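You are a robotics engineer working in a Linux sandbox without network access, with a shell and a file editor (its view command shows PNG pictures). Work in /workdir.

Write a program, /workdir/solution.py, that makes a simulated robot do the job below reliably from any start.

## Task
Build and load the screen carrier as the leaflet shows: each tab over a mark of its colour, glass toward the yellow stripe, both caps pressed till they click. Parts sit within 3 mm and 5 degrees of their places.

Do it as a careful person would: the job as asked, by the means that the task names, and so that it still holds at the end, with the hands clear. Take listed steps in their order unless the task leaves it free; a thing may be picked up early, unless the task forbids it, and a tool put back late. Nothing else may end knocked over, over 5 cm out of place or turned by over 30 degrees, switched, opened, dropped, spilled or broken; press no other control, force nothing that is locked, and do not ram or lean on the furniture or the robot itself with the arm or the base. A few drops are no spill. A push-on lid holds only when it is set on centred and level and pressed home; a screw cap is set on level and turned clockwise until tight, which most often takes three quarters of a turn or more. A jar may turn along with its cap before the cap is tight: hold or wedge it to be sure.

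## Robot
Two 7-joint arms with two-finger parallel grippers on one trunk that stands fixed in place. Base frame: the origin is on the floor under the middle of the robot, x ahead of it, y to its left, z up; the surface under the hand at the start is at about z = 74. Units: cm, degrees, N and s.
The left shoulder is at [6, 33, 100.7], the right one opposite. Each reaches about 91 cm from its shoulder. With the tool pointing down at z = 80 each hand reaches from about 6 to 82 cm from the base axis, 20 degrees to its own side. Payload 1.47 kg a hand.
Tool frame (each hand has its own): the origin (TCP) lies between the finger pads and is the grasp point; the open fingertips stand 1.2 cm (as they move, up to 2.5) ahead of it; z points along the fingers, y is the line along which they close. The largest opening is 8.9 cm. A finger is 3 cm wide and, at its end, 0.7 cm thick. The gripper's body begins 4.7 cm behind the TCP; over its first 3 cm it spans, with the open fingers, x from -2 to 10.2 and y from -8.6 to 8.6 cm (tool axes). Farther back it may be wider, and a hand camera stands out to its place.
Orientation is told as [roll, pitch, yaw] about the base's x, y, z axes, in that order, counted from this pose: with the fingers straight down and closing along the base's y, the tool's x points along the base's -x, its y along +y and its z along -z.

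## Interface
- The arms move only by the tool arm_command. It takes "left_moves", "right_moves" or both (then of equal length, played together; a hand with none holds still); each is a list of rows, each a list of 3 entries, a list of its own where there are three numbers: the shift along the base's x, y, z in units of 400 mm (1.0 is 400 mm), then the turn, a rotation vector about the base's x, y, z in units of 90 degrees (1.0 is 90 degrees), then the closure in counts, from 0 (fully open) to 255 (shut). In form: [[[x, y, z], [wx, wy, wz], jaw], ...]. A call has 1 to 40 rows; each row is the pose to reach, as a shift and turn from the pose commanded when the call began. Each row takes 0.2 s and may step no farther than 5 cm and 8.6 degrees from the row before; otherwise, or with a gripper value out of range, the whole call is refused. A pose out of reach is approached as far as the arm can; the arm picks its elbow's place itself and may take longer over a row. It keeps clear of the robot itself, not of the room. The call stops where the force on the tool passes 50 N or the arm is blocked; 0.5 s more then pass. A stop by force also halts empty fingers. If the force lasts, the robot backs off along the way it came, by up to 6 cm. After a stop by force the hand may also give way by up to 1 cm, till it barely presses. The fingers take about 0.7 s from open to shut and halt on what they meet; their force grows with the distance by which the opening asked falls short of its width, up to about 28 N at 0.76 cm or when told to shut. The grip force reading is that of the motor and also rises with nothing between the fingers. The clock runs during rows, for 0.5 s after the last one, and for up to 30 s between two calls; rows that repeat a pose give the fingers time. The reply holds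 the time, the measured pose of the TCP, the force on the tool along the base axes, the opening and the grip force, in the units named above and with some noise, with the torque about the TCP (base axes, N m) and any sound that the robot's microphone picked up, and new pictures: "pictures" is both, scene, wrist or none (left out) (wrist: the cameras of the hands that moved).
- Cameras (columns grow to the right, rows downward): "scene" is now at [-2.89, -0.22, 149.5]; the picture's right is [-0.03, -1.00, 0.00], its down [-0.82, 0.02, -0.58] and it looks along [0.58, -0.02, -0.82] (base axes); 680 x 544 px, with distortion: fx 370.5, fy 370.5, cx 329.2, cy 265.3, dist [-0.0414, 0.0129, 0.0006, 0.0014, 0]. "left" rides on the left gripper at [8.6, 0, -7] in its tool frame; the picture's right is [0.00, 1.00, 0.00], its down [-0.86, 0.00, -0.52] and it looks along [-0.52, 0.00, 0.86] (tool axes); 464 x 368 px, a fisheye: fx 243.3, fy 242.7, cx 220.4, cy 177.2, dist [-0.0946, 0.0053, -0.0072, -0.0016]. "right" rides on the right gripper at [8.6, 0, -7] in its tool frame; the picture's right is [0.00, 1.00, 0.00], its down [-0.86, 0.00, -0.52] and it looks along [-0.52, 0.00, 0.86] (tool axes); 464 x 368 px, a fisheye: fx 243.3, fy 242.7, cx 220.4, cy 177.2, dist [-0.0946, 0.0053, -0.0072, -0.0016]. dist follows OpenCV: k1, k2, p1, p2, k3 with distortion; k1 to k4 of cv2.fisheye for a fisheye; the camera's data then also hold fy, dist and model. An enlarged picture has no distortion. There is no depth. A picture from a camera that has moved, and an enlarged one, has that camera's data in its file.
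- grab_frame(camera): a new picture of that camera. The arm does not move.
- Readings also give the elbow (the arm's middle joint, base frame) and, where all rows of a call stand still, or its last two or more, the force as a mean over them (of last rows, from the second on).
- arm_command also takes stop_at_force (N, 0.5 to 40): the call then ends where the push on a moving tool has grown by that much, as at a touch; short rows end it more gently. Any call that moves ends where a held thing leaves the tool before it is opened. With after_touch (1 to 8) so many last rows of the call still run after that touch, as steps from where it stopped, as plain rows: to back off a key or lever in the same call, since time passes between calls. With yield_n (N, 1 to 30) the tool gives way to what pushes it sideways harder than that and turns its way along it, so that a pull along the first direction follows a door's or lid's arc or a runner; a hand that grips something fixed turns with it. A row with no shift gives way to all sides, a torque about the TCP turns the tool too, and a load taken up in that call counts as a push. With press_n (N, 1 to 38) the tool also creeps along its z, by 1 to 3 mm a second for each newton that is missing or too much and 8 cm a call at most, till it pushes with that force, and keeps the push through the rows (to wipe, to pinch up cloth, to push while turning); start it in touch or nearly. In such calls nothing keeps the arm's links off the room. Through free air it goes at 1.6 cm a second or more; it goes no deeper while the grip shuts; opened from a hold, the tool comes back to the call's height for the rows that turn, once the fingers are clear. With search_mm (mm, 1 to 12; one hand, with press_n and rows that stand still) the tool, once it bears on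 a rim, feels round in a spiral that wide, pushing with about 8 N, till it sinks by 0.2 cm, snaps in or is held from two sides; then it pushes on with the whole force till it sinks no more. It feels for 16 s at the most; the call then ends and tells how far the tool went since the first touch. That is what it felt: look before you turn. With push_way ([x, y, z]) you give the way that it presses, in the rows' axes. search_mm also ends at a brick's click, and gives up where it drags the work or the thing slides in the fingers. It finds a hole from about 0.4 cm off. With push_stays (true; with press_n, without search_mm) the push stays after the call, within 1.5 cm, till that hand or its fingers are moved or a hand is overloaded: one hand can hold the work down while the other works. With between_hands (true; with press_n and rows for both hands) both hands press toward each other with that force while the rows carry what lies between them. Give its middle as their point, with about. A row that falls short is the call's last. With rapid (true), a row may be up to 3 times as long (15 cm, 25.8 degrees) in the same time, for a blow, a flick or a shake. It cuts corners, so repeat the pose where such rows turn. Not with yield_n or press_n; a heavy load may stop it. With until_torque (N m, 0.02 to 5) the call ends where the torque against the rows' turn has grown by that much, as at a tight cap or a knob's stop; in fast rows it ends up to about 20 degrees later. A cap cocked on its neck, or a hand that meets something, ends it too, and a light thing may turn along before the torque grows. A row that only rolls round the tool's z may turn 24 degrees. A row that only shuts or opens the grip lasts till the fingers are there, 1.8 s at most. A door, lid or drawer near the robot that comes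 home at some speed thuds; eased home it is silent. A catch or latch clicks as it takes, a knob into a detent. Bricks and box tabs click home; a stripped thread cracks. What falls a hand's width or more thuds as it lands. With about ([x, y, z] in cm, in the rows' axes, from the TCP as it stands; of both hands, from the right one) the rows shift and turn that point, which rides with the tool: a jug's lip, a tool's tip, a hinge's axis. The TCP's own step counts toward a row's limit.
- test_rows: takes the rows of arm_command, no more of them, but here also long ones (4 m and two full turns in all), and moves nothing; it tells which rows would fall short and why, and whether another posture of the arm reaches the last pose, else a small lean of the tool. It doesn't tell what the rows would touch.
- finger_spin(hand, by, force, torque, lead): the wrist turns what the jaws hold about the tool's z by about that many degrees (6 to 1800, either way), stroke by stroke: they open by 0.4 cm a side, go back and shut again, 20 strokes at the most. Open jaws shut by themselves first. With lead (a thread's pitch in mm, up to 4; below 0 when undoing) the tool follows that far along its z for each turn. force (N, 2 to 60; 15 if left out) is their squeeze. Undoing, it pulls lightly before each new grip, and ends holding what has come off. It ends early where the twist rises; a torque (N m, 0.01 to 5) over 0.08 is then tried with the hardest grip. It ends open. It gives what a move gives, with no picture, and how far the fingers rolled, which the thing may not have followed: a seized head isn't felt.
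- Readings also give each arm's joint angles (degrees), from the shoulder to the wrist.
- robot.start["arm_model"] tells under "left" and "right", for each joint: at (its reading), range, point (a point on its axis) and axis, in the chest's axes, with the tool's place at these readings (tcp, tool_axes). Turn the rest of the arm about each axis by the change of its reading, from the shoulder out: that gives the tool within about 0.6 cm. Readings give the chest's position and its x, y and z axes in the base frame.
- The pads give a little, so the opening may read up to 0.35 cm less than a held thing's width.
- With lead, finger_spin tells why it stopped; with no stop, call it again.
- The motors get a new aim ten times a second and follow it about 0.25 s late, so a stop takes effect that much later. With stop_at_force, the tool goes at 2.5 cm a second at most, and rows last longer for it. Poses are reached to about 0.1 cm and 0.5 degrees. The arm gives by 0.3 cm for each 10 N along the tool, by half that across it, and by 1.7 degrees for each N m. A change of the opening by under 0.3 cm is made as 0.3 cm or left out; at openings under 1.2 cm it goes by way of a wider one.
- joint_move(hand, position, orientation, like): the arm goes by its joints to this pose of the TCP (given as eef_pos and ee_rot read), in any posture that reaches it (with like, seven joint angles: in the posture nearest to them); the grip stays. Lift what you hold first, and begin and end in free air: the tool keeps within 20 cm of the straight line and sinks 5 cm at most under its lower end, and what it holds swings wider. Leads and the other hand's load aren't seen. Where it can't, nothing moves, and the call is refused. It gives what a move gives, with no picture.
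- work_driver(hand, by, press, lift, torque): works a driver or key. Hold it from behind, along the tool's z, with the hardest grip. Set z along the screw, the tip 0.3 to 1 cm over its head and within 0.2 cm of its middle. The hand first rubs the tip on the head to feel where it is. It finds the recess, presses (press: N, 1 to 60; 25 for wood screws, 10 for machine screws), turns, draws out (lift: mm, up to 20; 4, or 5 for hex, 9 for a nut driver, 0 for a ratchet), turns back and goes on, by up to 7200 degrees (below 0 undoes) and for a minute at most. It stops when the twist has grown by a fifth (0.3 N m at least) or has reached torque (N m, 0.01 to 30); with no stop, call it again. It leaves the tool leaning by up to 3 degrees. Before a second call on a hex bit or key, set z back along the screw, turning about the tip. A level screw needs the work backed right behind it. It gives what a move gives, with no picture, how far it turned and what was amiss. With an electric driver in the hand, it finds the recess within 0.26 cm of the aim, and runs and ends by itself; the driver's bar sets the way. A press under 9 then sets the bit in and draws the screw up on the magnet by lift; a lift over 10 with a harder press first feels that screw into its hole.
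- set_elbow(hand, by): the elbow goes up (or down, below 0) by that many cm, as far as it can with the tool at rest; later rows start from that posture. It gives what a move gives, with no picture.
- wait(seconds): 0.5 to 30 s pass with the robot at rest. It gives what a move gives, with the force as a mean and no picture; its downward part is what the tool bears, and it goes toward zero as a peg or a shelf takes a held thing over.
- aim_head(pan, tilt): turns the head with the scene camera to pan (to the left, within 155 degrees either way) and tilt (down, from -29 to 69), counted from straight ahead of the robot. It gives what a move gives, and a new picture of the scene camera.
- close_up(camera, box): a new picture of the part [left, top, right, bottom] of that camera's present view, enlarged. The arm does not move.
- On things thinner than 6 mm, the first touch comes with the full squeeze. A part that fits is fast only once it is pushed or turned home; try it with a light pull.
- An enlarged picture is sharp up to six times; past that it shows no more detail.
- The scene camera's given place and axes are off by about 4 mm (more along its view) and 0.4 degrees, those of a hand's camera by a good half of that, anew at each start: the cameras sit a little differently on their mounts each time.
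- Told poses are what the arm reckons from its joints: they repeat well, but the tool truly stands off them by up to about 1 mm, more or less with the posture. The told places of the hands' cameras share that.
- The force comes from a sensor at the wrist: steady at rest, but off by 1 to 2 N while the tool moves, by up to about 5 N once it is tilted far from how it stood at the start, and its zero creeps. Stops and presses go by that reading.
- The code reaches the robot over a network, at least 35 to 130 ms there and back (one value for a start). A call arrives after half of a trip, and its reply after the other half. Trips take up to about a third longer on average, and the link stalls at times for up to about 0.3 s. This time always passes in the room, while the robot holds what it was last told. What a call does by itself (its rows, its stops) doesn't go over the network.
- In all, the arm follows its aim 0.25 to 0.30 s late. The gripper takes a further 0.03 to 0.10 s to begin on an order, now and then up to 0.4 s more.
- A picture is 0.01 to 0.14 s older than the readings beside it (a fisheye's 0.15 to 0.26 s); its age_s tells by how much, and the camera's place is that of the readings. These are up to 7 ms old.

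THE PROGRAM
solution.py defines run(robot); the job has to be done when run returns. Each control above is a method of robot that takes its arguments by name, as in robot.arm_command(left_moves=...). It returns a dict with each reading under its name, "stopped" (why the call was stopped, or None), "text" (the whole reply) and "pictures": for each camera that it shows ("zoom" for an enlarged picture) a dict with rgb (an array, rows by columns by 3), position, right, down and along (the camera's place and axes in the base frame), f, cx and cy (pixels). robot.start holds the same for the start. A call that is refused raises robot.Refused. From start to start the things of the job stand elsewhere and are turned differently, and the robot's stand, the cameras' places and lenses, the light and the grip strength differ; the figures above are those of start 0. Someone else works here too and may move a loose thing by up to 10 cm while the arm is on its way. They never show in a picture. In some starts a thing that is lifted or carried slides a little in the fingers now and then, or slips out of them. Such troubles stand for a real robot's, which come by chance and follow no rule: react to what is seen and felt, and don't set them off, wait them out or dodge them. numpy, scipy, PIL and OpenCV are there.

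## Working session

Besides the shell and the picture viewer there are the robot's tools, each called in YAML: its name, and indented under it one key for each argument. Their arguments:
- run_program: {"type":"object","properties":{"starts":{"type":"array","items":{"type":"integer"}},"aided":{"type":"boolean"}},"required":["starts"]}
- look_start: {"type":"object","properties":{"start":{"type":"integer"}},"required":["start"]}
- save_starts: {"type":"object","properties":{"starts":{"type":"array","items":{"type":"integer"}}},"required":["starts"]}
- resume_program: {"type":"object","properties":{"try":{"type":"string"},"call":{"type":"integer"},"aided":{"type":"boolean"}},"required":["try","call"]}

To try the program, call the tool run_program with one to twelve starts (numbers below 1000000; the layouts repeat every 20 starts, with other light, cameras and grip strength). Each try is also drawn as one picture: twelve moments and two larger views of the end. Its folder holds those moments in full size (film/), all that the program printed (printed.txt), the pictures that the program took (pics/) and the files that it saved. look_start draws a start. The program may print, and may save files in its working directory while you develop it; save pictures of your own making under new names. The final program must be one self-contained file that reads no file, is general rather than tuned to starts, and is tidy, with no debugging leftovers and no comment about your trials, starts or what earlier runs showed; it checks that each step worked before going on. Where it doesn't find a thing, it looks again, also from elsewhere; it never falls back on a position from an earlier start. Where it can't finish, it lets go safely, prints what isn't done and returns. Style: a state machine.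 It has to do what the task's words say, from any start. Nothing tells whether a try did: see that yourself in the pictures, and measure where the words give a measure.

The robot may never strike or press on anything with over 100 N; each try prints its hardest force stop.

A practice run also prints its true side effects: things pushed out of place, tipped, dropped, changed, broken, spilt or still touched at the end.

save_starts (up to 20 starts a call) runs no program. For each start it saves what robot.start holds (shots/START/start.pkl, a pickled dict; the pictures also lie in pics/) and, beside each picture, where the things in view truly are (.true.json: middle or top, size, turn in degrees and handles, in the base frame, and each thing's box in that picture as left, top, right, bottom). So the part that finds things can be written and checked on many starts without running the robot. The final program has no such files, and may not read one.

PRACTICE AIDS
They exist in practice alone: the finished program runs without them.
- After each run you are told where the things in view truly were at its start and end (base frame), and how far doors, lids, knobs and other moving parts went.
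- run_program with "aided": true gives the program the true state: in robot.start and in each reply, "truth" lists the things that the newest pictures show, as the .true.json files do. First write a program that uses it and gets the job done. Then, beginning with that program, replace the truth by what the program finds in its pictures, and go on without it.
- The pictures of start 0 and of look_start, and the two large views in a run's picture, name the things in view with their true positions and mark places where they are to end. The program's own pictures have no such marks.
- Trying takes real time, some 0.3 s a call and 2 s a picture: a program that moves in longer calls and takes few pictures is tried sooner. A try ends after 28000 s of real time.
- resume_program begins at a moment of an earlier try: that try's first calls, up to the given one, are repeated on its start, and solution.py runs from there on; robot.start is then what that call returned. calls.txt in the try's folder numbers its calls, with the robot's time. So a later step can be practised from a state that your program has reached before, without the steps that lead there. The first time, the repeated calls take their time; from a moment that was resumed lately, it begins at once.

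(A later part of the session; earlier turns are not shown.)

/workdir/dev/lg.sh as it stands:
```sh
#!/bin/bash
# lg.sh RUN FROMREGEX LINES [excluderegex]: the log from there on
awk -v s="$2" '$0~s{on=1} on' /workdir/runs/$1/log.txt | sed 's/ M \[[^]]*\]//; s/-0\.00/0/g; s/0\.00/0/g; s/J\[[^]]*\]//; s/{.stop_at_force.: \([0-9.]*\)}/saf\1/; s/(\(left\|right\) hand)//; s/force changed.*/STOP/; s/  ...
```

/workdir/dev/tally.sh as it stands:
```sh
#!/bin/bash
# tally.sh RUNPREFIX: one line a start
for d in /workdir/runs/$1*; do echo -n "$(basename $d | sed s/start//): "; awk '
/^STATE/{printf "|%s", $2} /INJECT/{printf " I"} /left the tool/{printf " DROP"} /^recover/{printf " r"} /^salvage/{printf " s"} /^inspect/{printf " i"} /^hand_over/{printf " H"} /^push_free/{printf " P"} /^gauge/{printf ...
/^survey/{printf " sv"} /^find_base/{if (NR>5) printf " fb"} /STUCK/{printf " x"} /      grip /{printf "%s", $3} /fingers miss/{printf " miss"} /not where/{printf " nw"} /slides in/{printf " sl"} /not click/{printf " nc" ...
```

```bash
cd /workdir && dev/tally.sh 081; dev/lg.sh 081_start3010 "^STATE 4 " 110
```

```text
081_3000: |7 x|14 DONE
081_3001: |11 DROP r sc0.7 i|14 DONE
081_3002: |5 x|12 sv|14 DONE
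081_3003: |11 miss nw sv|14 DONE
081_3004: |2 x|14 DONE
081_3005: |10 x|14 DONE
081_3006: |12 x x x g|14 DONE
081_3007: |12 sv|14 DONE
081_3008: |1 nw|14 DONE
081_3009: |12 miss nw sv|14 DONE
081_3010: |1 sl i|5 DROP r sc4.4 r sc4.6 r sc4.9 r sc4.9 r sc8.3 P r sc4.7 r sc4.8 r sc5.4 r sc5.2 P r sc4.5 r GIVE UP the red screen cannot be taken up again
081_3011: |2 sl i|13 miss|14 DONE
STATE 4 call 149
choose red screen step 4
 #150 l n25 [36.00 57.01 101.98] [0.3 0.0 -140.0] F [-0.7 0.6 -0.6] o 1.73 
 plan right 0.4 [-0.4 0.0 1.0 180.0 10.0 0.0] [-0.4 0.0 1.0 180.0 10.0 0.0]
find_screen red screen step 4
 #151 r n22 [67.82 -26.52 89.19] [0.0 10.0 -82.2] F [0.0 0.2 0.4] o 1.48 
 fit35 pic152 group sup 0.49 of 136 moved [0.16 0.20 0 0 0 0] at [67.84 -23.16 74.00 -82.25] 
 fit36 pic152 red screen sup 0.96 of 24 moved [-0.09 -0.10 0 0 0 0] at [73.70 -22.45 82.00 97.75] 
grasp red screen step 4
 #153 r n2 [67.82 -26.53 89.20] [0.0 10.0 -82.2] F [0.1 0.0 0.4] o 1.48 
 #154 r n8 [73.76 -22.97 85.70] [0.0 10.0 -82.2] F [0.0 0.1 0.3] o 1.48 
 #155 r n1 [73.75 -22.85 85.72] [0.0 10.0 -82.2] F [-0.1 0.0 0.2] o 1.48 
 #156 r n6 [73.75 -22.87 82.96] [-0.1 10.0 -82.2] F [0.0 0.1 0.4] o 1.48 saf6.0 
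 #157 r n2 [73.59 -22.87 82.95] [-0.3 10.0 -82.3] F [-2.2 -0.4 0.4] o 0.29 
 #158 r n3 [73.74 -22.87 84.98] [0.0 10.0 -82.2] F [-0.2 0.1 -0.1] o 0.29 
align red screen step 4
 #159 r n16 [66.58 2.40 92.73] [-0.2 10.0 -81.3] F [-0.3 -0.1 -0.4] o 0.29 
 #160 r n6 [66.56 2.31 90.27] [-0.2 10.0 -81.3] F [0.1 -0.1 -0.3] o 0.29 saf4.5 
 load moved [0 0 0 0 0 0] 
 fit37 pic161 group sup 0.96 of 416 moved [0.10 -0.08 0 -0.09 0 0] at [59.49 1.58 74.00 8.59] 
insert red screen step 4
 #162 r n2 [66.64 2.72 90.61] [-0.2 6.4 -81.3] F [0.1 -0.1 -0.2] o 0.29 
 #163 r n38 [66.70 2.27 83.94] [-0.3 10.0 -81.5] F [-0.5 -0.5 0.6] o 0.29 saf4.5 row 38 : STOP
 short ok
release red screen step 4
 #164 r n2 [66.55 2.27 83.90] [-0.3 10.0 -81.5] F [-0.3 -0.4 0.0] o 1.01 
 #165 r n3 [66.47 2.27 86.64] [-0.3 10.0 -81.5] F [-0.2 -0.4 0.1] o 1.01 
check red screen step 4
 #166 r n7 [61.01 -1.59 89.15] [-0.3 10.0 -81.5] F [-0.1 -0.2 0.3] o 1.01 
 fit38 pic167 group sup 0.90 of 419 moved [0.04 0.02 0 0.09 0 0] at [59.52 1.61 74.00 8.69] 
 fit39 pic167 red screen sup 0.92 of 24 moved [0.17 -0.07 0.30 -0.05 0.36 0] at [66.68 2.87 83.30 98.64] 
secure red screen step 4
STATE 5 call 167
choose red screen step 5
 plan right 0.1 [0.3 0.0 0.8 180.0 0.0 0.0] [0.3 0.0 0.8 180.0 0.0 0.0]
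find_screen red screen step 5
 #168 r n13 [59.37 -27.03 89.22] [-0.4 0.0 -82.2] F [-0.3 -0.4 0.1] o 1.48 
 fit40 pic169 group sup 0.46 of 167 moved [0.23 0.04 0 0 0 0] at [67.31 -23.18 74.00 -82.00] 
 fit41 pic169 red screen sup 0.83 of 24 moved [-0.01 -0.01 0 0 0 0] at [64.45 -23.59 82.00 98.00] 
grasp red screen step 5
 #170 r n2 [59.37 -27.02 89.20] [-0.4 0.0 -82.2] F [-0.3 -0.3 0.0] o 1.48 
 #171 r n8 [64.46 -23.26 85.46] [-0.4 0.0 -82.2] F [-0.4 -0.5 0.1] o 1.48 
 #172 r n1 [64.45 -23.26 85.48] [0.1 -0.1 -81.7] F [-0.5 -0.4 0.0] o 1.48 
 #173 r n6 [64.39 -23.25 82.77] [0.1 -0.1 -81.7] F [-0.3 -0.6 -0.2] o 1.48 saf6.0 
 #174 r n2 [64.46 -23.27 82.79] [0.3 -0.1 -81.9] F [0.5 -0.3 -0.2] o 0.29 
 #175 r n3 [64.43 -23.24 84.78] [0.2 -0.1 -81.8] F [-0.2 -0.4 -0.2] o 0.0 row 3 : the held thing left the tool; the commanded pose i 
recover red screen step 5
 #176 r n12 [70.42 -20.96 98.15] [7.6 -13.0 -111.8] F [-0.5 -0.4 -0.2] o 8.87 
 #178 r n10 [55.46 -22.96 96.27] [14.8 -0.2 -80.8] F [-0.3 -0.1 -0.1] o 8.87 
 #180 r n22 [59.36 -26.40 97.13] [-4.5 11.3 112.9] F [-0.2 -0.6 -0.1] o 8.87 
 #181 r n9 [60.44 -27.45 97.37] [-12.8 -7.3 70.0] F [-0.2 -0.4 -0.1] o 8.87 
 #183 r n12 [70.99 -24.13 98.18] [-7.6 -12.8 130.0] F [-0.3 -0.3 0.2] o 8.87 
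 locate case1 sup 0.75 of 572 at [64.7 -23.6 82.0 98.4 0.4 -1.8] None
!! AGAIN the red screen cannot be taken up again
salvage red screen step 5
 grip right c4.4 span 0.3 ov 0.0 tip [0.0 0.0 -1.3] dir [0.0 0.0 -1.0] at [64.82 -23.59 82.60] [0.0 0.0 -1.0]
 #185 r n9 [64.84 -23.61 87.57] [-0.1 0.1 98.5] F [-0.5 -0.5 0.2] o 1.64 
 #186 r n13 [64.90 -23.56 83.80] [-0.1 0.1 98.5] F [-0.5 -0.5 1.1] o 1.64 saf3.5 row 12 : STOP
 MISS
 #187 r n2 [64.89 -23.57 83.81] [-0.1 0.1 98.5] F [-0.4 -0.4 0.4] o 1.64 
 #188 r n10 [64.86 -23.62 88.79] [-0.1 0.1 98.5] F [-0.5 -0.5 0.2] o 1.64 saf9.0 
recover red screen step 5
 #189 r n18 [65.48 -14.59 96.22] [15.2 0.1 -170.9] F [-0.5 -0.6 0.0] o 8.87 
 #191 r n16 [55.79 -23.02 96.24] [15.1 -0.1 -80.7] F [-0.4 -0.2 -0.1] o 8.87 
 #193 r n22 [59.64 -26.44 97.12] [-4.5 11.7 112.9] F [-0.7 -0.4 0.1] o 8.87 
 #194 r n9 [60.73 -27.50 97.34] [-12.7 -7.4 69.9] F [-0.6 -0.3 0.0] o 8.87 
 #196 r n12 [71.31 -24.21 98.12] [-7.5 -13.0 129.8] F [-0.5 -0.2 0.0] o 8.87 
 locate case2 sup 0.75 of 566 at [64.7 -23.6 82.0 98.3 0.0 -2.3] None
!! AGAIN the red screen cannot be taken up again
salvage red screen step 5
 grip right c4.6 span 0.3 ov 0.0 tip [0.0 0.0 -1.3] dir [0.0 0.0 -1.0] at [64.84 -23.59 82.60] [0.0 0.0 -1.0]
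 #198 r n23 [64.83 -23.63 87.59] [0.0 -0.2 -81.7] F [-0.7 -0.4 0.2] o 1.57 
 #199 r n13 [64.78 -23.61 83.81] [0.0 -0.2 -81.7] F [-0.4 -0.7 0.7] o 1.57 saf3.5 row 12 : STOP
 MISS
 #200 r n2 [64.79 -23.60 83.81] [0.0 -0.2 -81.7] F [-0.6 -0.5 0.6] o 1.57 
 #201 r n10 [64.81 -23.61 88.81] [0.0 -0.2 -81.7] F [-0.7 -0.4 -0.1] o 1.57 saf9.0 
recover red screen step 5
 #203 r n11 [70.81 -21.05 98.16] [7.5 -12.9 -111.6] F [-0.8 -0.3 0.1] o 8.87 
 #205 r n10 [55.84 -23.05 96.20] [15.0 0.1 -80.8] F [-0.7 0.0 -0.2] o 8.87 
 #207 r n22 [59.62 -26.50 97.15] [-4.4 11.6 112.8] F [-0.6 -0.2 -0.2] o 8.87 
 #208 r n9 [60.71 -27.45 97.36] [-12.9 -7.6 70.0] F [-0.8 0.0 -0.3] o 8.87 
 #210 r n12 [71.27 -24.22 98.18] [-7.6 -12.9 129.9] F [-0.7 -0.1 0.3] o 8.87 
 locate case3 sup 0.73 of 566 at [64.7 -23.6 82.0 98.4 0.2 -2.1] None
!! AGAIN the red screen cannot be taken up again
salvage red screen step 5
 grip right c4.9 span 0.3 ov 0.0 tip [1.7 0.0 -1.3] dir [0.0 0.0 -1.0] at [64.58 -21.94 82.60] [0.0 0.0 -1.0]
 #212 r n23 [64.52 -21.92 87.60] [0.1 0.2 -81.7] F [-0.7 -0.3 -0.1] o 1.57 
 #213 r n13 [64.62 -21.97 83.79] [0.5 0.2 -81.7] F [-0.8 -0.6 0.7] o 1.57 saf3.5 row 13 : STOP
 MISS
 #214 r n2 [64.62 -21.95 83.81] [0.0 0.3 -81.7] F [-0.8 -0.2 0.3] o 1.57 
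 #215 r n10 [64.56 -21.94 88.76] [0.0 0.3 -81.7] F [-0.9 -0.5 -0.2] o 1.57 saf9.0 
recover red screen step 5
 #217 r n11 [70.76 -20.98 98.13] [7.7 -12.9 -111.7] F [-0.9 -0.6 -0.3] o 8.84 
 #219 r n10 [55.84 -23.06 96.22] [15.1 0.0 -80.9] F [-0.9 -0.3 -0.3] o 8.84 
 #221 r n22 [59.66 -26.49 97.10] [-4.5 11.5 112.8] F [-0.9 0.0 -0.4] o 8.84 
 #222 r n9 [60.72 -27.47 97.37] [-12.8 -7.5 69.8] F [-1.0 -0.3 -0.7] o 8.84 
 #224 r n12 [71.28 -24.17 98.15] [-7.8 -12.8 130.1] F [-0.8 -0.5 -0.1] o 8.84 
 locate case4 sup 0.73 of 569 at [64.7 -23.6 82.0 98.3 0.2 -1.6] None
!! AGAIN the red screen cannot be taken up again
salvage red screen step 5
 grip right c4.9 span 0.3 ov 0.0 tip [1.7 0.0 -1.3] dir [0.0 0.0 -1.0] at [64.58 -21.94 82.60] [0.0 0.0 -1.0]
 #226 r n9 [64.54 -21.95 87.56] [0.1 -0.1 98.3] F [-1.0 -0.4 -0.3] o 1.6 
 #227 r n13 [64.54 -21.97 83.81] [0.0 -0.1 98.3] F [-1.0 -0.3 0.4] o 1.6 saf3.5 row 12 : STOP
 MISS
 #228 r n2 [64.55 -21.97 83.81] [0.0 -0.1 98.3] F [-0.9 -0.1 0.3] o 1.6 
 #229 r n10 [64.53 -21.94 88.83] [0.0 -0.1 98.3] F [-1.1 -0.2 -0.2] o 1.6 saf9.0 
recover red screen step 5
 #230 r n18 [65.40 -14.64 96.20] [14.9 0.1 -170.7] F [-0.9 -0.5 -0.3] o 8.87 
 #232 r n16 [55.80 -23.00 96.17] [14.9 -0.1 -80.9] F [-0.9 -0.4 -0.5] o 8.87 
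 #234 r n22 [59.68 -26.49 97.19] [-4.6 11.4 112.9] F [-1.0 -0.4 -0.7] o 8.87 
```

```bash
cd /workdir && cat src/c_parts.py | sed -n 1,200p
```

```text
# ---------------------------------------------------------------- the things

SLOTS = np.linspace(-7.2, 7.2, 7)
SLOT_COLOURS = ["green"] * 3 + ["purple"] * 2 + ["red"] * 2
TAB_PLACES = {"green": 5.6, "purple": 3.0, "red": -5.0}
TAB_HEIGHTS = {"green": 1.3, "purple": 1.5, "red": 1.7}
HOLDER_SLOTS = np.linspace(-8.7, 8.7, 7)
PIN_SPACING = 9.4
GROOVE = 8.6
LEAFLET_LEAN = frame(pitch=35.0)
BASE_SIZE = np.array([22.8, 21.0, 1.6])


def box(x, y, low, high, length, width):
    return np.array([x - length / 2, y - width / 2, low]), np.array([x + length / 2, y + width / 2, high])


def grips(offsets, tilts):
    return list(itertools.product(offsets, (0, 180), tilts))


@dataclass(eq=False)
class Kind:
    """The looks of a kind of part and the ways to handle it."""
    name: str
    size: tuple             # length, width and height of its body
    rest: float             # height of its top over the table, where it waits
    patches: list           # for searching by colour
    edges: np.ndarray       # for fitting, seen from above
    blocks: list            # its shape in colours, the most telling last, for finding it however it lies
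    extras: list = field(default_factory=list)      # boxes of what stands out from the body
    depth: float = 0.0      # how far the fingers reach down past its top
    openings: tuple = ()    # of the fingers, to take it and to let it go
    entry: float = 0.0      # how far it slides into its seat
    grips: list = field(default_factory=list)       # offset along it, yaw and tilt of the hand
    turns: tuple = (0,)     # about its upright axis, that leave it the same
    least: float = 0.6      # score from which a search takes it for found

    @property
    def is_screen(self):
        return self in SCREENS.values()

    @property
    def tab(self):
        """Where along a screen its tab stands."""
        return TAB_PLACES[self.name.split()[0]]

    @property
    def headings(self):
        """Those that a search has to try."""
        return [0] if self is CAP else range(0, 360 // len(self.turns), 2)

    @property
    def boxes(self):
        length, width, height = self.size
        return [box(0, 0, -height, 0, length, width)] * (height > 0) + self.extras

    @cached_property
    def skin(self):
        return skin_of(self.blocks)

    @cached_property
    def contour(self):
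        return contour_of(self.blocks)


class Drum(Kind):
    """A round part with a hole in its bottom."""

    def rim(self, z, share=1.0):
        return circle(0.0, 0.0, z * self.size[2], share * self.size[0] / 2 - 0.015, 16)

    @cached_property
    def skin(self):
        samples = [(point, unit(point * (1, 1, 0))) for z in (-0.15, -0.38, -0.62, -0.85) for point in self.rim(z)]
        samples += [(point, (0, 0, 1 + 2 * z))
                    for z in (0, -1) for share in (0.55, 0.85) for point in self.rim(z, share)]
        return np.array([[*point, *normal, 0.15, TINTS.index(tint)]
                         for tint in ("plain", "white") for point, normal in samples])

    @cached_property
    def contour(self):
        """The rims and the hole, and those lines along the wall at which it turns out of sight."""
        top, bottom = self.rim(0), self.rim(-1)
        facets = unit(np.array(top) + np.roll(top, 1, axis=0))
        edges = [outline(top, "any", wall=False), outline(bottom[::-1], "any", wall=False, normal=(0, 0, -1)),
                 outline(self.rim(-1, 0.33), "white", wall=False, normal=(0, 0, -1))]
        for k, facet in enumerate(facets):
            edges += [edge(top[k], top[k - 1], "any", normal=facet),
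                      edge(bottom[k - 1], bottom[k], "any", normal=facet)]
            for near, far in itertools.permutations((facets[k - 1], facet)):
                edges.append(edge(top[k - 1], bottom[k - 1], "any", spacing=0.2, normal=near))
                edges[-1][:, 6:9] = far
        return np.vstack(edges)


def base_kind():
    length, width, height = BASE_SIZE
    marks = [(colour, u, TAB_PLACES[colour]) for u, colour in zip(SLOTS, SLOT_COLOURS)]
    patches = [patch(colour, 1.0, u + np.array([-0.4, 0.4]), v + np.array([-1.1, 1.1]), height)
               for colour, u, v in marks]
    patches.append(patch("yellow", 2.0, -10.77, np.linspace(-7, 7, 6), height))
    edges = [outline(rectangle(u, v, height, 1.6, 3.2), colour, wall=False) for colour, u, v in marks]
    edges.append(edge((-10.28, -7.2, height), (-10.28, 7.2, height), "yellow", wall=False))
    edges.append(outline(rectangle(0, 0, height, length, width), "black", spacing=0.7))
    blocks = [("black", *box(0, 0, 0, height, length, width)), ("yellow", *box(-10.77, 0, 1, height + 0.01, 1.0, 14.4)),
              *((colour, *box(u, v, 1, height + 0.01, 1.6, 3.2)) for colour, u, v in marks)]
    return Kind("base", (length, width, 0.0), 0.0, patches, np.vstack(edges), blocks,
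                [box(0, 0, 0, height, length, width)])


def panel_kind():
    mouths = [(-10.1, -8.7), *((u - 0.455, u + 0.455) for u in SLOTS), (8.7, 10.1)]
    edges = [edge((-10.6, -0.55, 0), (10.6, -0.55, 0), "blue"),
             edge((10.6, -0.5, 0), (10.6, 0.25, 0), "blue", spacing=0.15),
             edge((-10.6, 0.25, 0), (-10.6, -0.5, 0), "blue", spacing=0.15)]
    for low, high in mouths:
        edges += [edge((low, -0.08, 0), (low, 0.28, 0), "blue", wall=False),
                  edge((high, 0.28, 0), (high, -0.08, 0), "blue", wall=False)]
    for (_, low), (high, _) in zip(mouths, mouths[1:]):
        edges.append(edge((high, 0.55, -0.45), (low, 0.55, -0.45), "blue"))
    ribs = np.linspace(-8.4, 8.4, 8)
    patches = [patch("blue", 2.0, np.linspace(-10.3, 10.3, 12), -0.3, (0.0, -2.0, -4.5)),
               patch("blue", 1.0, ribs, 0.3, 0.0),
               patch("blue", -1.0, (-11.3, 11.3), -0.2, 0.0),
               patch("blue", -1.0, ribs, (-1.1, 1.1), 0.0)]
    cuts = np.sort([-10.6, -9.85, -8.95, *(SLOTS - 0.2), *(SLOTS + 0.2), 8.95, 9.85, 10.6])
    blocks = [block("blue", (-10.6, 10.6), (-0.55, -0.05), (-6.6, 0)),
              *(block("blue", rib, (-0.05, 0.55), (-5.5, -0.2)) for rib in cuts.reshape(-1, 2))]
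    return Kind("side panel", (21.2, 1.1, 6.6), 7.1, patches, np.vstack(edges), blocks, depth=3.2,
                openings=(2.3, 2.1), entry=1.1, grips=grips((0.0, -2.5, 2.5, -4.5, 4.5), (0, 10, 20, 30)))


def rail_kind():
    edges = [outline(rectangle(0, 0, 0, 20.0, 0.81), "orange"),
             edge((10, -0.3, 0), (10, 0.3, 0), "orange", spacing=0.1),
             edge((-10, 0.3, 0), (-10, -0.3, 0), "orange", spacing=0.1)]
    along = np.linspace(-9.6, 9.6, 10)
    patches = [patch("orange", 2.0, along, 0.0, (0.0, -1.0, -2.0)),
               patch("orange", -1.0, (-10.6, 10.6), 0.0, 0.0),
               patch("orange", -1.0, along, (-0.9, 0.9), 0.0)]
    feet = ((-10, -8.92), (-8.28, 8.28), (8.92, 10))
    blocks = [block("plain", (-0.3, 0.3), (-0.3, 0.3), (0, 2.1)), block("orange", (-10, 10), (-0.4, 0.4), (-2.05, 0)),
              *(block("orange", foot, (-0.4, 0.4), (-3.5, -2.05)) for foot in feet)]
    return Kind("cross rail", (20.0, 0.8, 3.5), 4.0, patches, np.vstack(edges), blocks,
                [box(0, 0, 0, 2.1, 0.9, 0.9)], depth=2.2, openings=(2.2, 1.7), entry=1.4,
                grips=grips((1.0, 3.5, 5.5), (0, 10, 20, 30)), turns=(0, 180), least=0.55)


def screen_kind(colour):
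    place, top = TAB_PLACES[colour], TAB_HEIGHTS[colour]
    corners = np.array([(place - 1.1, 0.19, 0.1), (place - 1.1, 0.19, top),
                        (place + 1.1, 0.19, top), (place + 1.1, 0.19, 0.1)])
    edges = [edge(*ends[::side], colour, wall=False, spacing=0.2, normal=(0, -side, 0))
             for ends in zip(corners[1:], corners) for side in (-1, 1)]
    patches = [patch(colour, 2.0, place + np.array([-0.7, 0.0, 0.7]), 0.2, (0.3, top - 0.4)),
               patch(colour, -1.0, place + np.array([-1.6, 1.6]), 0.2, (0.3, top - 0.4))]
    blocks = [block("black", (-8.2, 8.2), (-0.15, 0.15), (-7.4, 0)),
              block("plain", (-8.05, 8.05), (-0.16, -0.15), (-7.25, -0.15)),
              block("orange", (-7.25, 3.75), (-0.17, -0.16), (-2.85, -1.55)),
              block(colour, (place - 1.1, place + 1.1), (0.15, 0.19), (-1.25, top))]
    return Kind(f"{colour} screen", (16.4, 0.3, 7.4), 8.0, patches, np.vstack(edges), blocks,
                [box(place, 0.19, 0, top, 2.2, 0.1)], depth=1.7, openings=(1.5, 0.95), entry=5.5,
                grips=grips((0.0, -0.3, 0.3, -2.0, 2.0), (0, 10, 20)))


def bar_kind():
    edges = [outline(rectangle(0, 0, 0, 22.0, 2.4), "any"),
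             edge((11, -1, 0), (11, 1, 0), "any", spacing=0.2),
             edge((-11, 1, 0), (-11, -1, 0), "any", spacing=0.2)]
    edges += [outline(circle(x, 0, 0, 0.515)[::-1], "any", wall=False) for x in (-PIN_SPACING, PIN_SPACING)]
    along = np.linspace(-10.5, 10.5, 8)
    patches = [patch("grey", 3.0, along, (-0.7, 0.7), 0.0),
               patch("table", 1.0, along, (-2.4, 2.4), -0.5),
               patch("grey", -1.0, along, (-2.0, 2.0), -0.5),
               patch("grey", -0.7, (-11.8, 11.8), (-0.5, 0.5), -0.5)]
    blocks = [block("grey", (-11, 11), (-1.2, 1.2), (-1, 0))]
    return Kind("keeper bar", (22.0, 2.4, 1.0), 1.0, patches, np.vstack(edges), blocks, depth=0.88,
                openings=(4.0, 3.1), entry=2.1, grips=grips((-3.0,), (0, 10, 20, 30)), turns=(0, 180), least=0.75)


def cap_kind():
    def ring(tint, weight, radius, z):
        return tint, weight / 8, np.array(circle(0, 0, z, radius, 8))

    patches = [ring("white", 2.0, 0.6, 0.0), ring("white", -1.0, 1.6, 0.0), ring("table", 1.0, 2.4, -0.8)]
    leaning = [(offset, 0, tilt) for offset in (0.0, -0.75, 0.75) for tilt in (0, 15, 30, 40) if offset * tilt < 20]
    return Drum("cap", (2.2, 2.2, 1.7), 1.7, patches, outline(circle(0, 0, -0.12, 1.085, 16), "white", wall=False),
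                [block("white", (-0.98, 0.98), (-0.98, 0.98), (-1.7, 0))], depth=1.55, openings=(4.0, 3.2), entry=1.1,
                grips=leaning, turns=range(0, 360, 15), least=0.88)


def holder_kind():
    """The screens' holder, with x along the screens. Its patches are those of a full one."""
    along = np.linspace(-7.5, 7.5, 5)
    patches = [patch("dark", 3.0, along, HOLDER_SLOTS, 7.8),
               patch("table", -1.0, (-8.6, 8.6), np.linspace(-10.3, 10.3, 5), 2.2),
               patch("table", -1.0, along, (-10.3, 10.3), 2.2),
               patch("dark", -1.0, (-9.4, 9.4), HOLDER_SLOTS, 7.8),
               patch("dark", -1.0, along, (-10.2, 10.2), 7.8),
```

```bash
cd /workdir && cat src/f_bench.py; python dev/pic.py 081_start3010 169,177,179,182,184 3 460
```

```text
# ---------------------------------------------------------------- what is where

LEVEL = (0.5, 0.5, 0.0, 3.0, 0.0, 0.0)
FROM_AFAR = (1.0, 1.0, 1.0, 3.0, 0.3, 0.3)
TABLE_MIDDLE, TABLE_REACH = np.array([62.0, 0.0, TABLE]), (38.0, 68.0)
SURE = 0.5


def look_for(picture, patches, edges, guess, reach, turns, freedom=LEVEL, cell=0.2, least=0.35):
    """Searches round the guess by colour, then fits the edges. Returns None if they don't agree."""
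    for _, pose in search(picture, patches, guess[:3, 3], reach, heading(guess) + np.array(turns), cell, least=least):
        sight = fit([picture], edges, pose, freedom, 3 * cell)
        if sight.support > SURE:
            return sight
    return None


def search_table(picture, kind, least):
    """The poses in which parts of this kind seem to stand waiting."""
    found = search(picture, kind.patches, TABLE_MIDDLE + (0, 0, kind.rest), TABLE_REACH, kind.headings,
                   min(0.3, kind.size[0] / 11), 12, (kind.size[0], 2.5), least)
    return [pose for _, pose in found]


def is_rail(picture, pose):
    """Other things are orange too, but a rail shows its edges and stands within reach."""
    return reachable(pose[:3, 3]) and fit([picture], RAIL.edges, pose, LEVEL, 0.5).support > 0.6


def is_new(pose, known):
    return all(distance(pose, each) > 2.0 for each in known)


def facing(picture, panel):
    """The exact pose of a standing panel, which looks much the same when turned round or moved on by a rib."""
    for shifts in ((0.0, -0.3, 0.3, -0.6, 0.6), SLOTS[2:5]):
        guesses = [panel @ frame(x=along, yaw=turn) for along in shifts for turn in (0, 180)]
        sights = [fit([picture], PANEL.edges, guess, LEVEL, 0.3) for guess in guesses]
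        panel = max(sights, key=lambda sight: sight.support).pose
    return panel


def see_load(picture, kind, tool, held):
    """The part's pose in the tool's frame, for it may have slid down or turned between the fingers."""
    if kind.is_screen or kind is CAP:
        return held
    pinch = inverse(held) @ frame(z=1.5)
    guesses = [tool @ held @ pinch @ frame(pitch=pitch) @ inverse(pinch) @ frame(z=-slid)
               for slid in (0.0, 0.6, 1.2) for pitch in (0.0, -4.0, 4.0) if slid or not pitch]
    sights = [fit([picture], kind.edges, guess, (0.2, 0.05, 0.4, 0.3, 3.0, 0.0), 0.3) for guess in guesses]
    best = max(sights, key=lambda sight: sight.support + 0.1 * (sight is sights[0]))
    return inverse(tool) @ best.pose if best.support > SURE else held


class Bench:
    """What is known of the things on the table, and how pictures bring it up to date."""

    def __init__(self):
        self.todo, self.built, self.loose = leaflet_steps(), [], []
        self.base = self.holder = self.rack = self.leaflet = None
        self.vacant = []    # parts that a closer look did not bear out

    def carrier(self):
        return [Part(BASE, np.eye(4)), *self.built]

    @property
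    def panels_lean(self):
        """They do so in their grooves till a rail holds them."""
        return not any(part.kind is RAIL for part in self.built)

    def screens(self):
        return [part for part in self.loose if part.kind.is_screen]

    def standing_screens(self):
        """Those in the holder and those in the carrier."""
        return self.screens() + [Part(part.kind, self.base @ part.pose) for part in self.built if part.kind.is_screen]

    def missing(self, kind):
        return sum(step.kind is kind for step in self.todo) - sum(part.kind is kind for part in self.loose)

    def fixtures(self):
        known = ((HOLDER, self.holder), (RACK, self.rack), (LEAFLET, self.leaflet))
        return ([Part(part.kind, self.base @ part.pose) for part in self.carrier()]
                + [Part(kind, pose) for kind, pose in known if pose is not None])

    @property
    def ahead(self):
        """How far from the robot the row of things stands, which is well inside the table's edge."""
        return np.median([part.pose[0, 3] for part in self.fixtures() if part.kind in (BASE, HOLDER, RACK)])

    def obstacles(self):
        return boxes_of(self.fixtures())

    def surroundings(self, part):
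        """Everything that is known, but for this part."""
        return [Part(GROUND, np.eye(4)), *self.fixtures(), *(each for each in self.loose if each is not part)]

    def goal(self, seat):
        return Goal(seat.kind, self.base @ seat.pose, boxes_of(self.carrier(), self.base))

    def fill(self, seat, part):
        self.loose.remove(part)
        self.todo.remove(seat)
        self.built.append(seat)

    def forget(self, part):
        self.loose.remove(part)
        self.vacant.append(part)

    def find_base(self, picture, guess, reach, turns, cell=0.4):
        frame_parts = [part for part in self.carrier() if part.kind in (BASE, PANEL, RAIL)]
        for _, pose in search(picture, patches_of(frame_parts), guess[:3, 3], reach,
                              heading(guess) + np.array(turns), cell, least=0.2):
            return self.follow_base(picture, pose) or self.follow_base(picture, pose, FROM_AFAR)
        return False

    def follow_base(self, picture, guess, freedom=LEVEL):
        """Refines the carrier's pose from a picture that shows it close to the guess."""
        rigid = [part for part in self.carrier() if part.kind in (BASE, PANEL, RAIL)]
        rigid = rigid[:1] if self.panels_lean else rigid
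        sight = fit([picture.behind(boxes_of(self.built, guess))], edges_of(rigid), guess, freedom, 0.5)
        if sight.support > SURE:
            self.base = levelled(sight.pose, TABLE)
        return sight.support > SURE

    def place_holder(self, pose):
        for screen in self.screens():
            screen.pose = pose @ inverse(self.holder) @ screen.pose
        self.holder = pose

    def stock(self):
        return [Part(screen.kind, inverse(self.holder) @ screen.pose) for screen in self.screens()]

    def find_holder(self, picture):
        rim = [each for each in HOLDER.patches if each[0] == "table"]
        patches = HOLDER.patches if self.holder is None else rim + patches_of(self.stock())
        for _, pose in search(picture, patches, TABLE_MIDDLE, TABLE_REACH, np.arange(0, 360, 2), 0.3, 4, (8, 8), 0.1):
            if distance(pose, self.base) > 16:
                self.holder = pose
                self.loose = [part for part in self.loose if not part.kind.is_screen]
                self.loose += [Part(part.kind, pose @ part.pose) for part in screens_in_holder(picture, pose)]
                return

    def take_stock(self, picture):
        """Looks for those things whose places are not known."""
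        picture = picture.behind(boxes_of(self.built, self.base))
        if self.leaflet is None:
            for _, pose in search(picture, LEAFLET.patches, (self.base[0, 3] + 28, 0.0, TABLE), (16, 30),
                                  np.arange(-30, 31, 2), 0.4, least=0.55):
                self.leaflet = pose @ frame(x=-1.5) @ LEAFLET_LEAN
        if any(self.missing(kind) for kind in SCREENS.values()):
            self.find_holder(picture)
        for kind in filter(self.missing, (PANEL, RAIL, BAR, CAP)):
            for pose in search_table(picture, kind, kind.least):
                known = [part.pose for part in self.loose + self.vacant if part.kind is kind]
                if self.missing(kind) > 0 and is_new(pose, known) and (kind is not RAIL or is_rail(picture, pose)):
                    self.loose.append(Part(kind, pose))
        racked = [part.pose for part in self.loose if part.kind in (PANEL, RAIL)]
        if self.rack is None and len(racked) == 4:
            self.rack = frame(*np.mean(racked, axis=0)[:2, 3], TABLE, heading(racked[-1]))

    def follow_part(self, picture, part):
        """Refines a loose part's pose from close by. Tells whether it is still there."""
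        kind = part.kind
        turns, leeway = ([0], 0.0) if kind is CAP else (range(-14, 15), 2.0)
        for turn in (0, 180)[:1 + (kind is PANEL)]:
            sight = look_for(picture, kind.patches, kind.edges, part.pose @ frame(yaw=turn), 3.2, turns,
                             (0.5, 0.5, 0, leeway, 0, 0), 0.1, 0.6)
            if sight:
                part.pose = facing(picture, sight.pose) if kind is PANEL else sight.pose
                return True
        return False

    def follow_screen(self, picture, screen):
        """Refines the poses of the holder and of a screen in it.

        Returns how far the screen's top leans off its slot, or None if they are not there.
        """
        stock = self.stock()
        yaw = heading(along_lines(picture, raised(self.holder, 5.0), 16.0, 21.0, np.arange(-5, 5.1, 0.25)))
        for _, pose in search(picture, patches_of(stock), self.holder[:3, 3], 1.4, [yaw], 0.1, least=0.15):
            holder = fit([picture.behind(boxes_of(stock, pose))], edges_of([Part(HOLDER, np.eye(4)), *stock]),
                         pose, (0.5, 0.5, 0, 0, 0, 0), 0.6)
            if holder.support > SURE / 2:
                self.place_holder(holder.pose)
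                tab = fit([picture], screen.kind.edges, screen.pose, (0.3, 0.6, 0, 0, 0, 0), 0.7)
                if tab.support > SURE:
                    along, across, _ = (inverse(screen.pose) @ tab.pose)[:3, 3]
                    screen.pose = screen.pose @ frame(x=along)
                    return 0.85 * across * screen.pose[:3, 1]
        return None

    def see_panel(self, picture, seat):
        """The best fit of a panel that stands in its groove and may lean."""
        return max((fit([picture], PANEL.edges, self.base @ seat.pose @ frame(y=lean), (0.15, 0.3, 0, 0.3, 0, 0), 0.25)
                    for lean in (0.0, 0.3, 0.6)), key=lambda sight: sight.support * sight.visible)

    def sits(self, picture, seat):
        """Whether the picture shows the part down in its seat."""
        beyond = picture.behind(boxes_of([seat], self.base))
        if not self.follow_base(beyond, self.base):
            self.find_base(beyond, self.base, 12.0, range(-10, 11, 2))
        picture, target = picture.behind(boxes_of(self.built, self.base)), self.base @ seat.pose
        if seat.kind is PANEL:
            target = self.see_panel(picture, seat).pose
        sight = fit([picture], seat.kind.edges, target, (0.2, 0.1, 0.3, 0.3, 1.0, 0.0), 0.4)
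        _, _, height, _, pitch, _ = unframe(inverse(target) @ sight.pose)
        return sight.support > SURE and abs(height) < 0.65 and abs(pitch) < 2.5

    def is_seated(self, pose, seat):
        """Whether a part in this pose is in its seat."""
        kind, play = seat.kind, 0.5 + 0.4 * (seat.kind is PANEL)
        ends = np.array([(-0.5, 0.0, 0.0), (0.5, 0.0, 0.0)]) * kind.size[0]
        offsets = [inverse(self.base @ seat.pose) @ pose @ frame(yaw=turn) for turn in kind.turns]
        return any(norm(carry(offset, ends) - ends).max() < play and offset[2, 2] > 0.98 for offset in offsets)

    def way_in(self, picture, seat):
        """The poses by which a part goes from above its seat into it, as the picture shows the carrier."""
        kind, target = seat.kind, self.base @ seat.pose
        if kind is RAIL and self.panels_lean:
            front, back = ((self.see_panel(picture, panel).pose - self.base @ panel.pose)[:3, 3] @ target[:3, 0]
                           for panel in sorted(self.built[:2], key=lambda panel: -panel.pose[1, 3]))
            return rail_way(target, *np.clip((0.85 * front, 1.15 * back), -0.52, 0.52))
        if kind is PANEL:
            return panel_way(target)
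        if kind.is_screen:
            return screen_way(target, kind)
        if kind in (BAR, CAP):
            hidden = picture.behind(boxes_of(self.built, self.base))
            far, near = (fit([hidden], RAIL.edges, self.base @ rail.pose, (0.1, 0.1, 0, 0.3, 0, 0), 0.3).pose[:3, 3]
                         for rail in self.built[2:4])
            place = (far + near) / 2 + (far - near) * seat.pose[0, 3] / (2 * PIN_SPACING)
            target = frame(*place[:2], target[2, 3], bearing(far - near))
        return [raised(target, kind.entry + HOVER), target]
```

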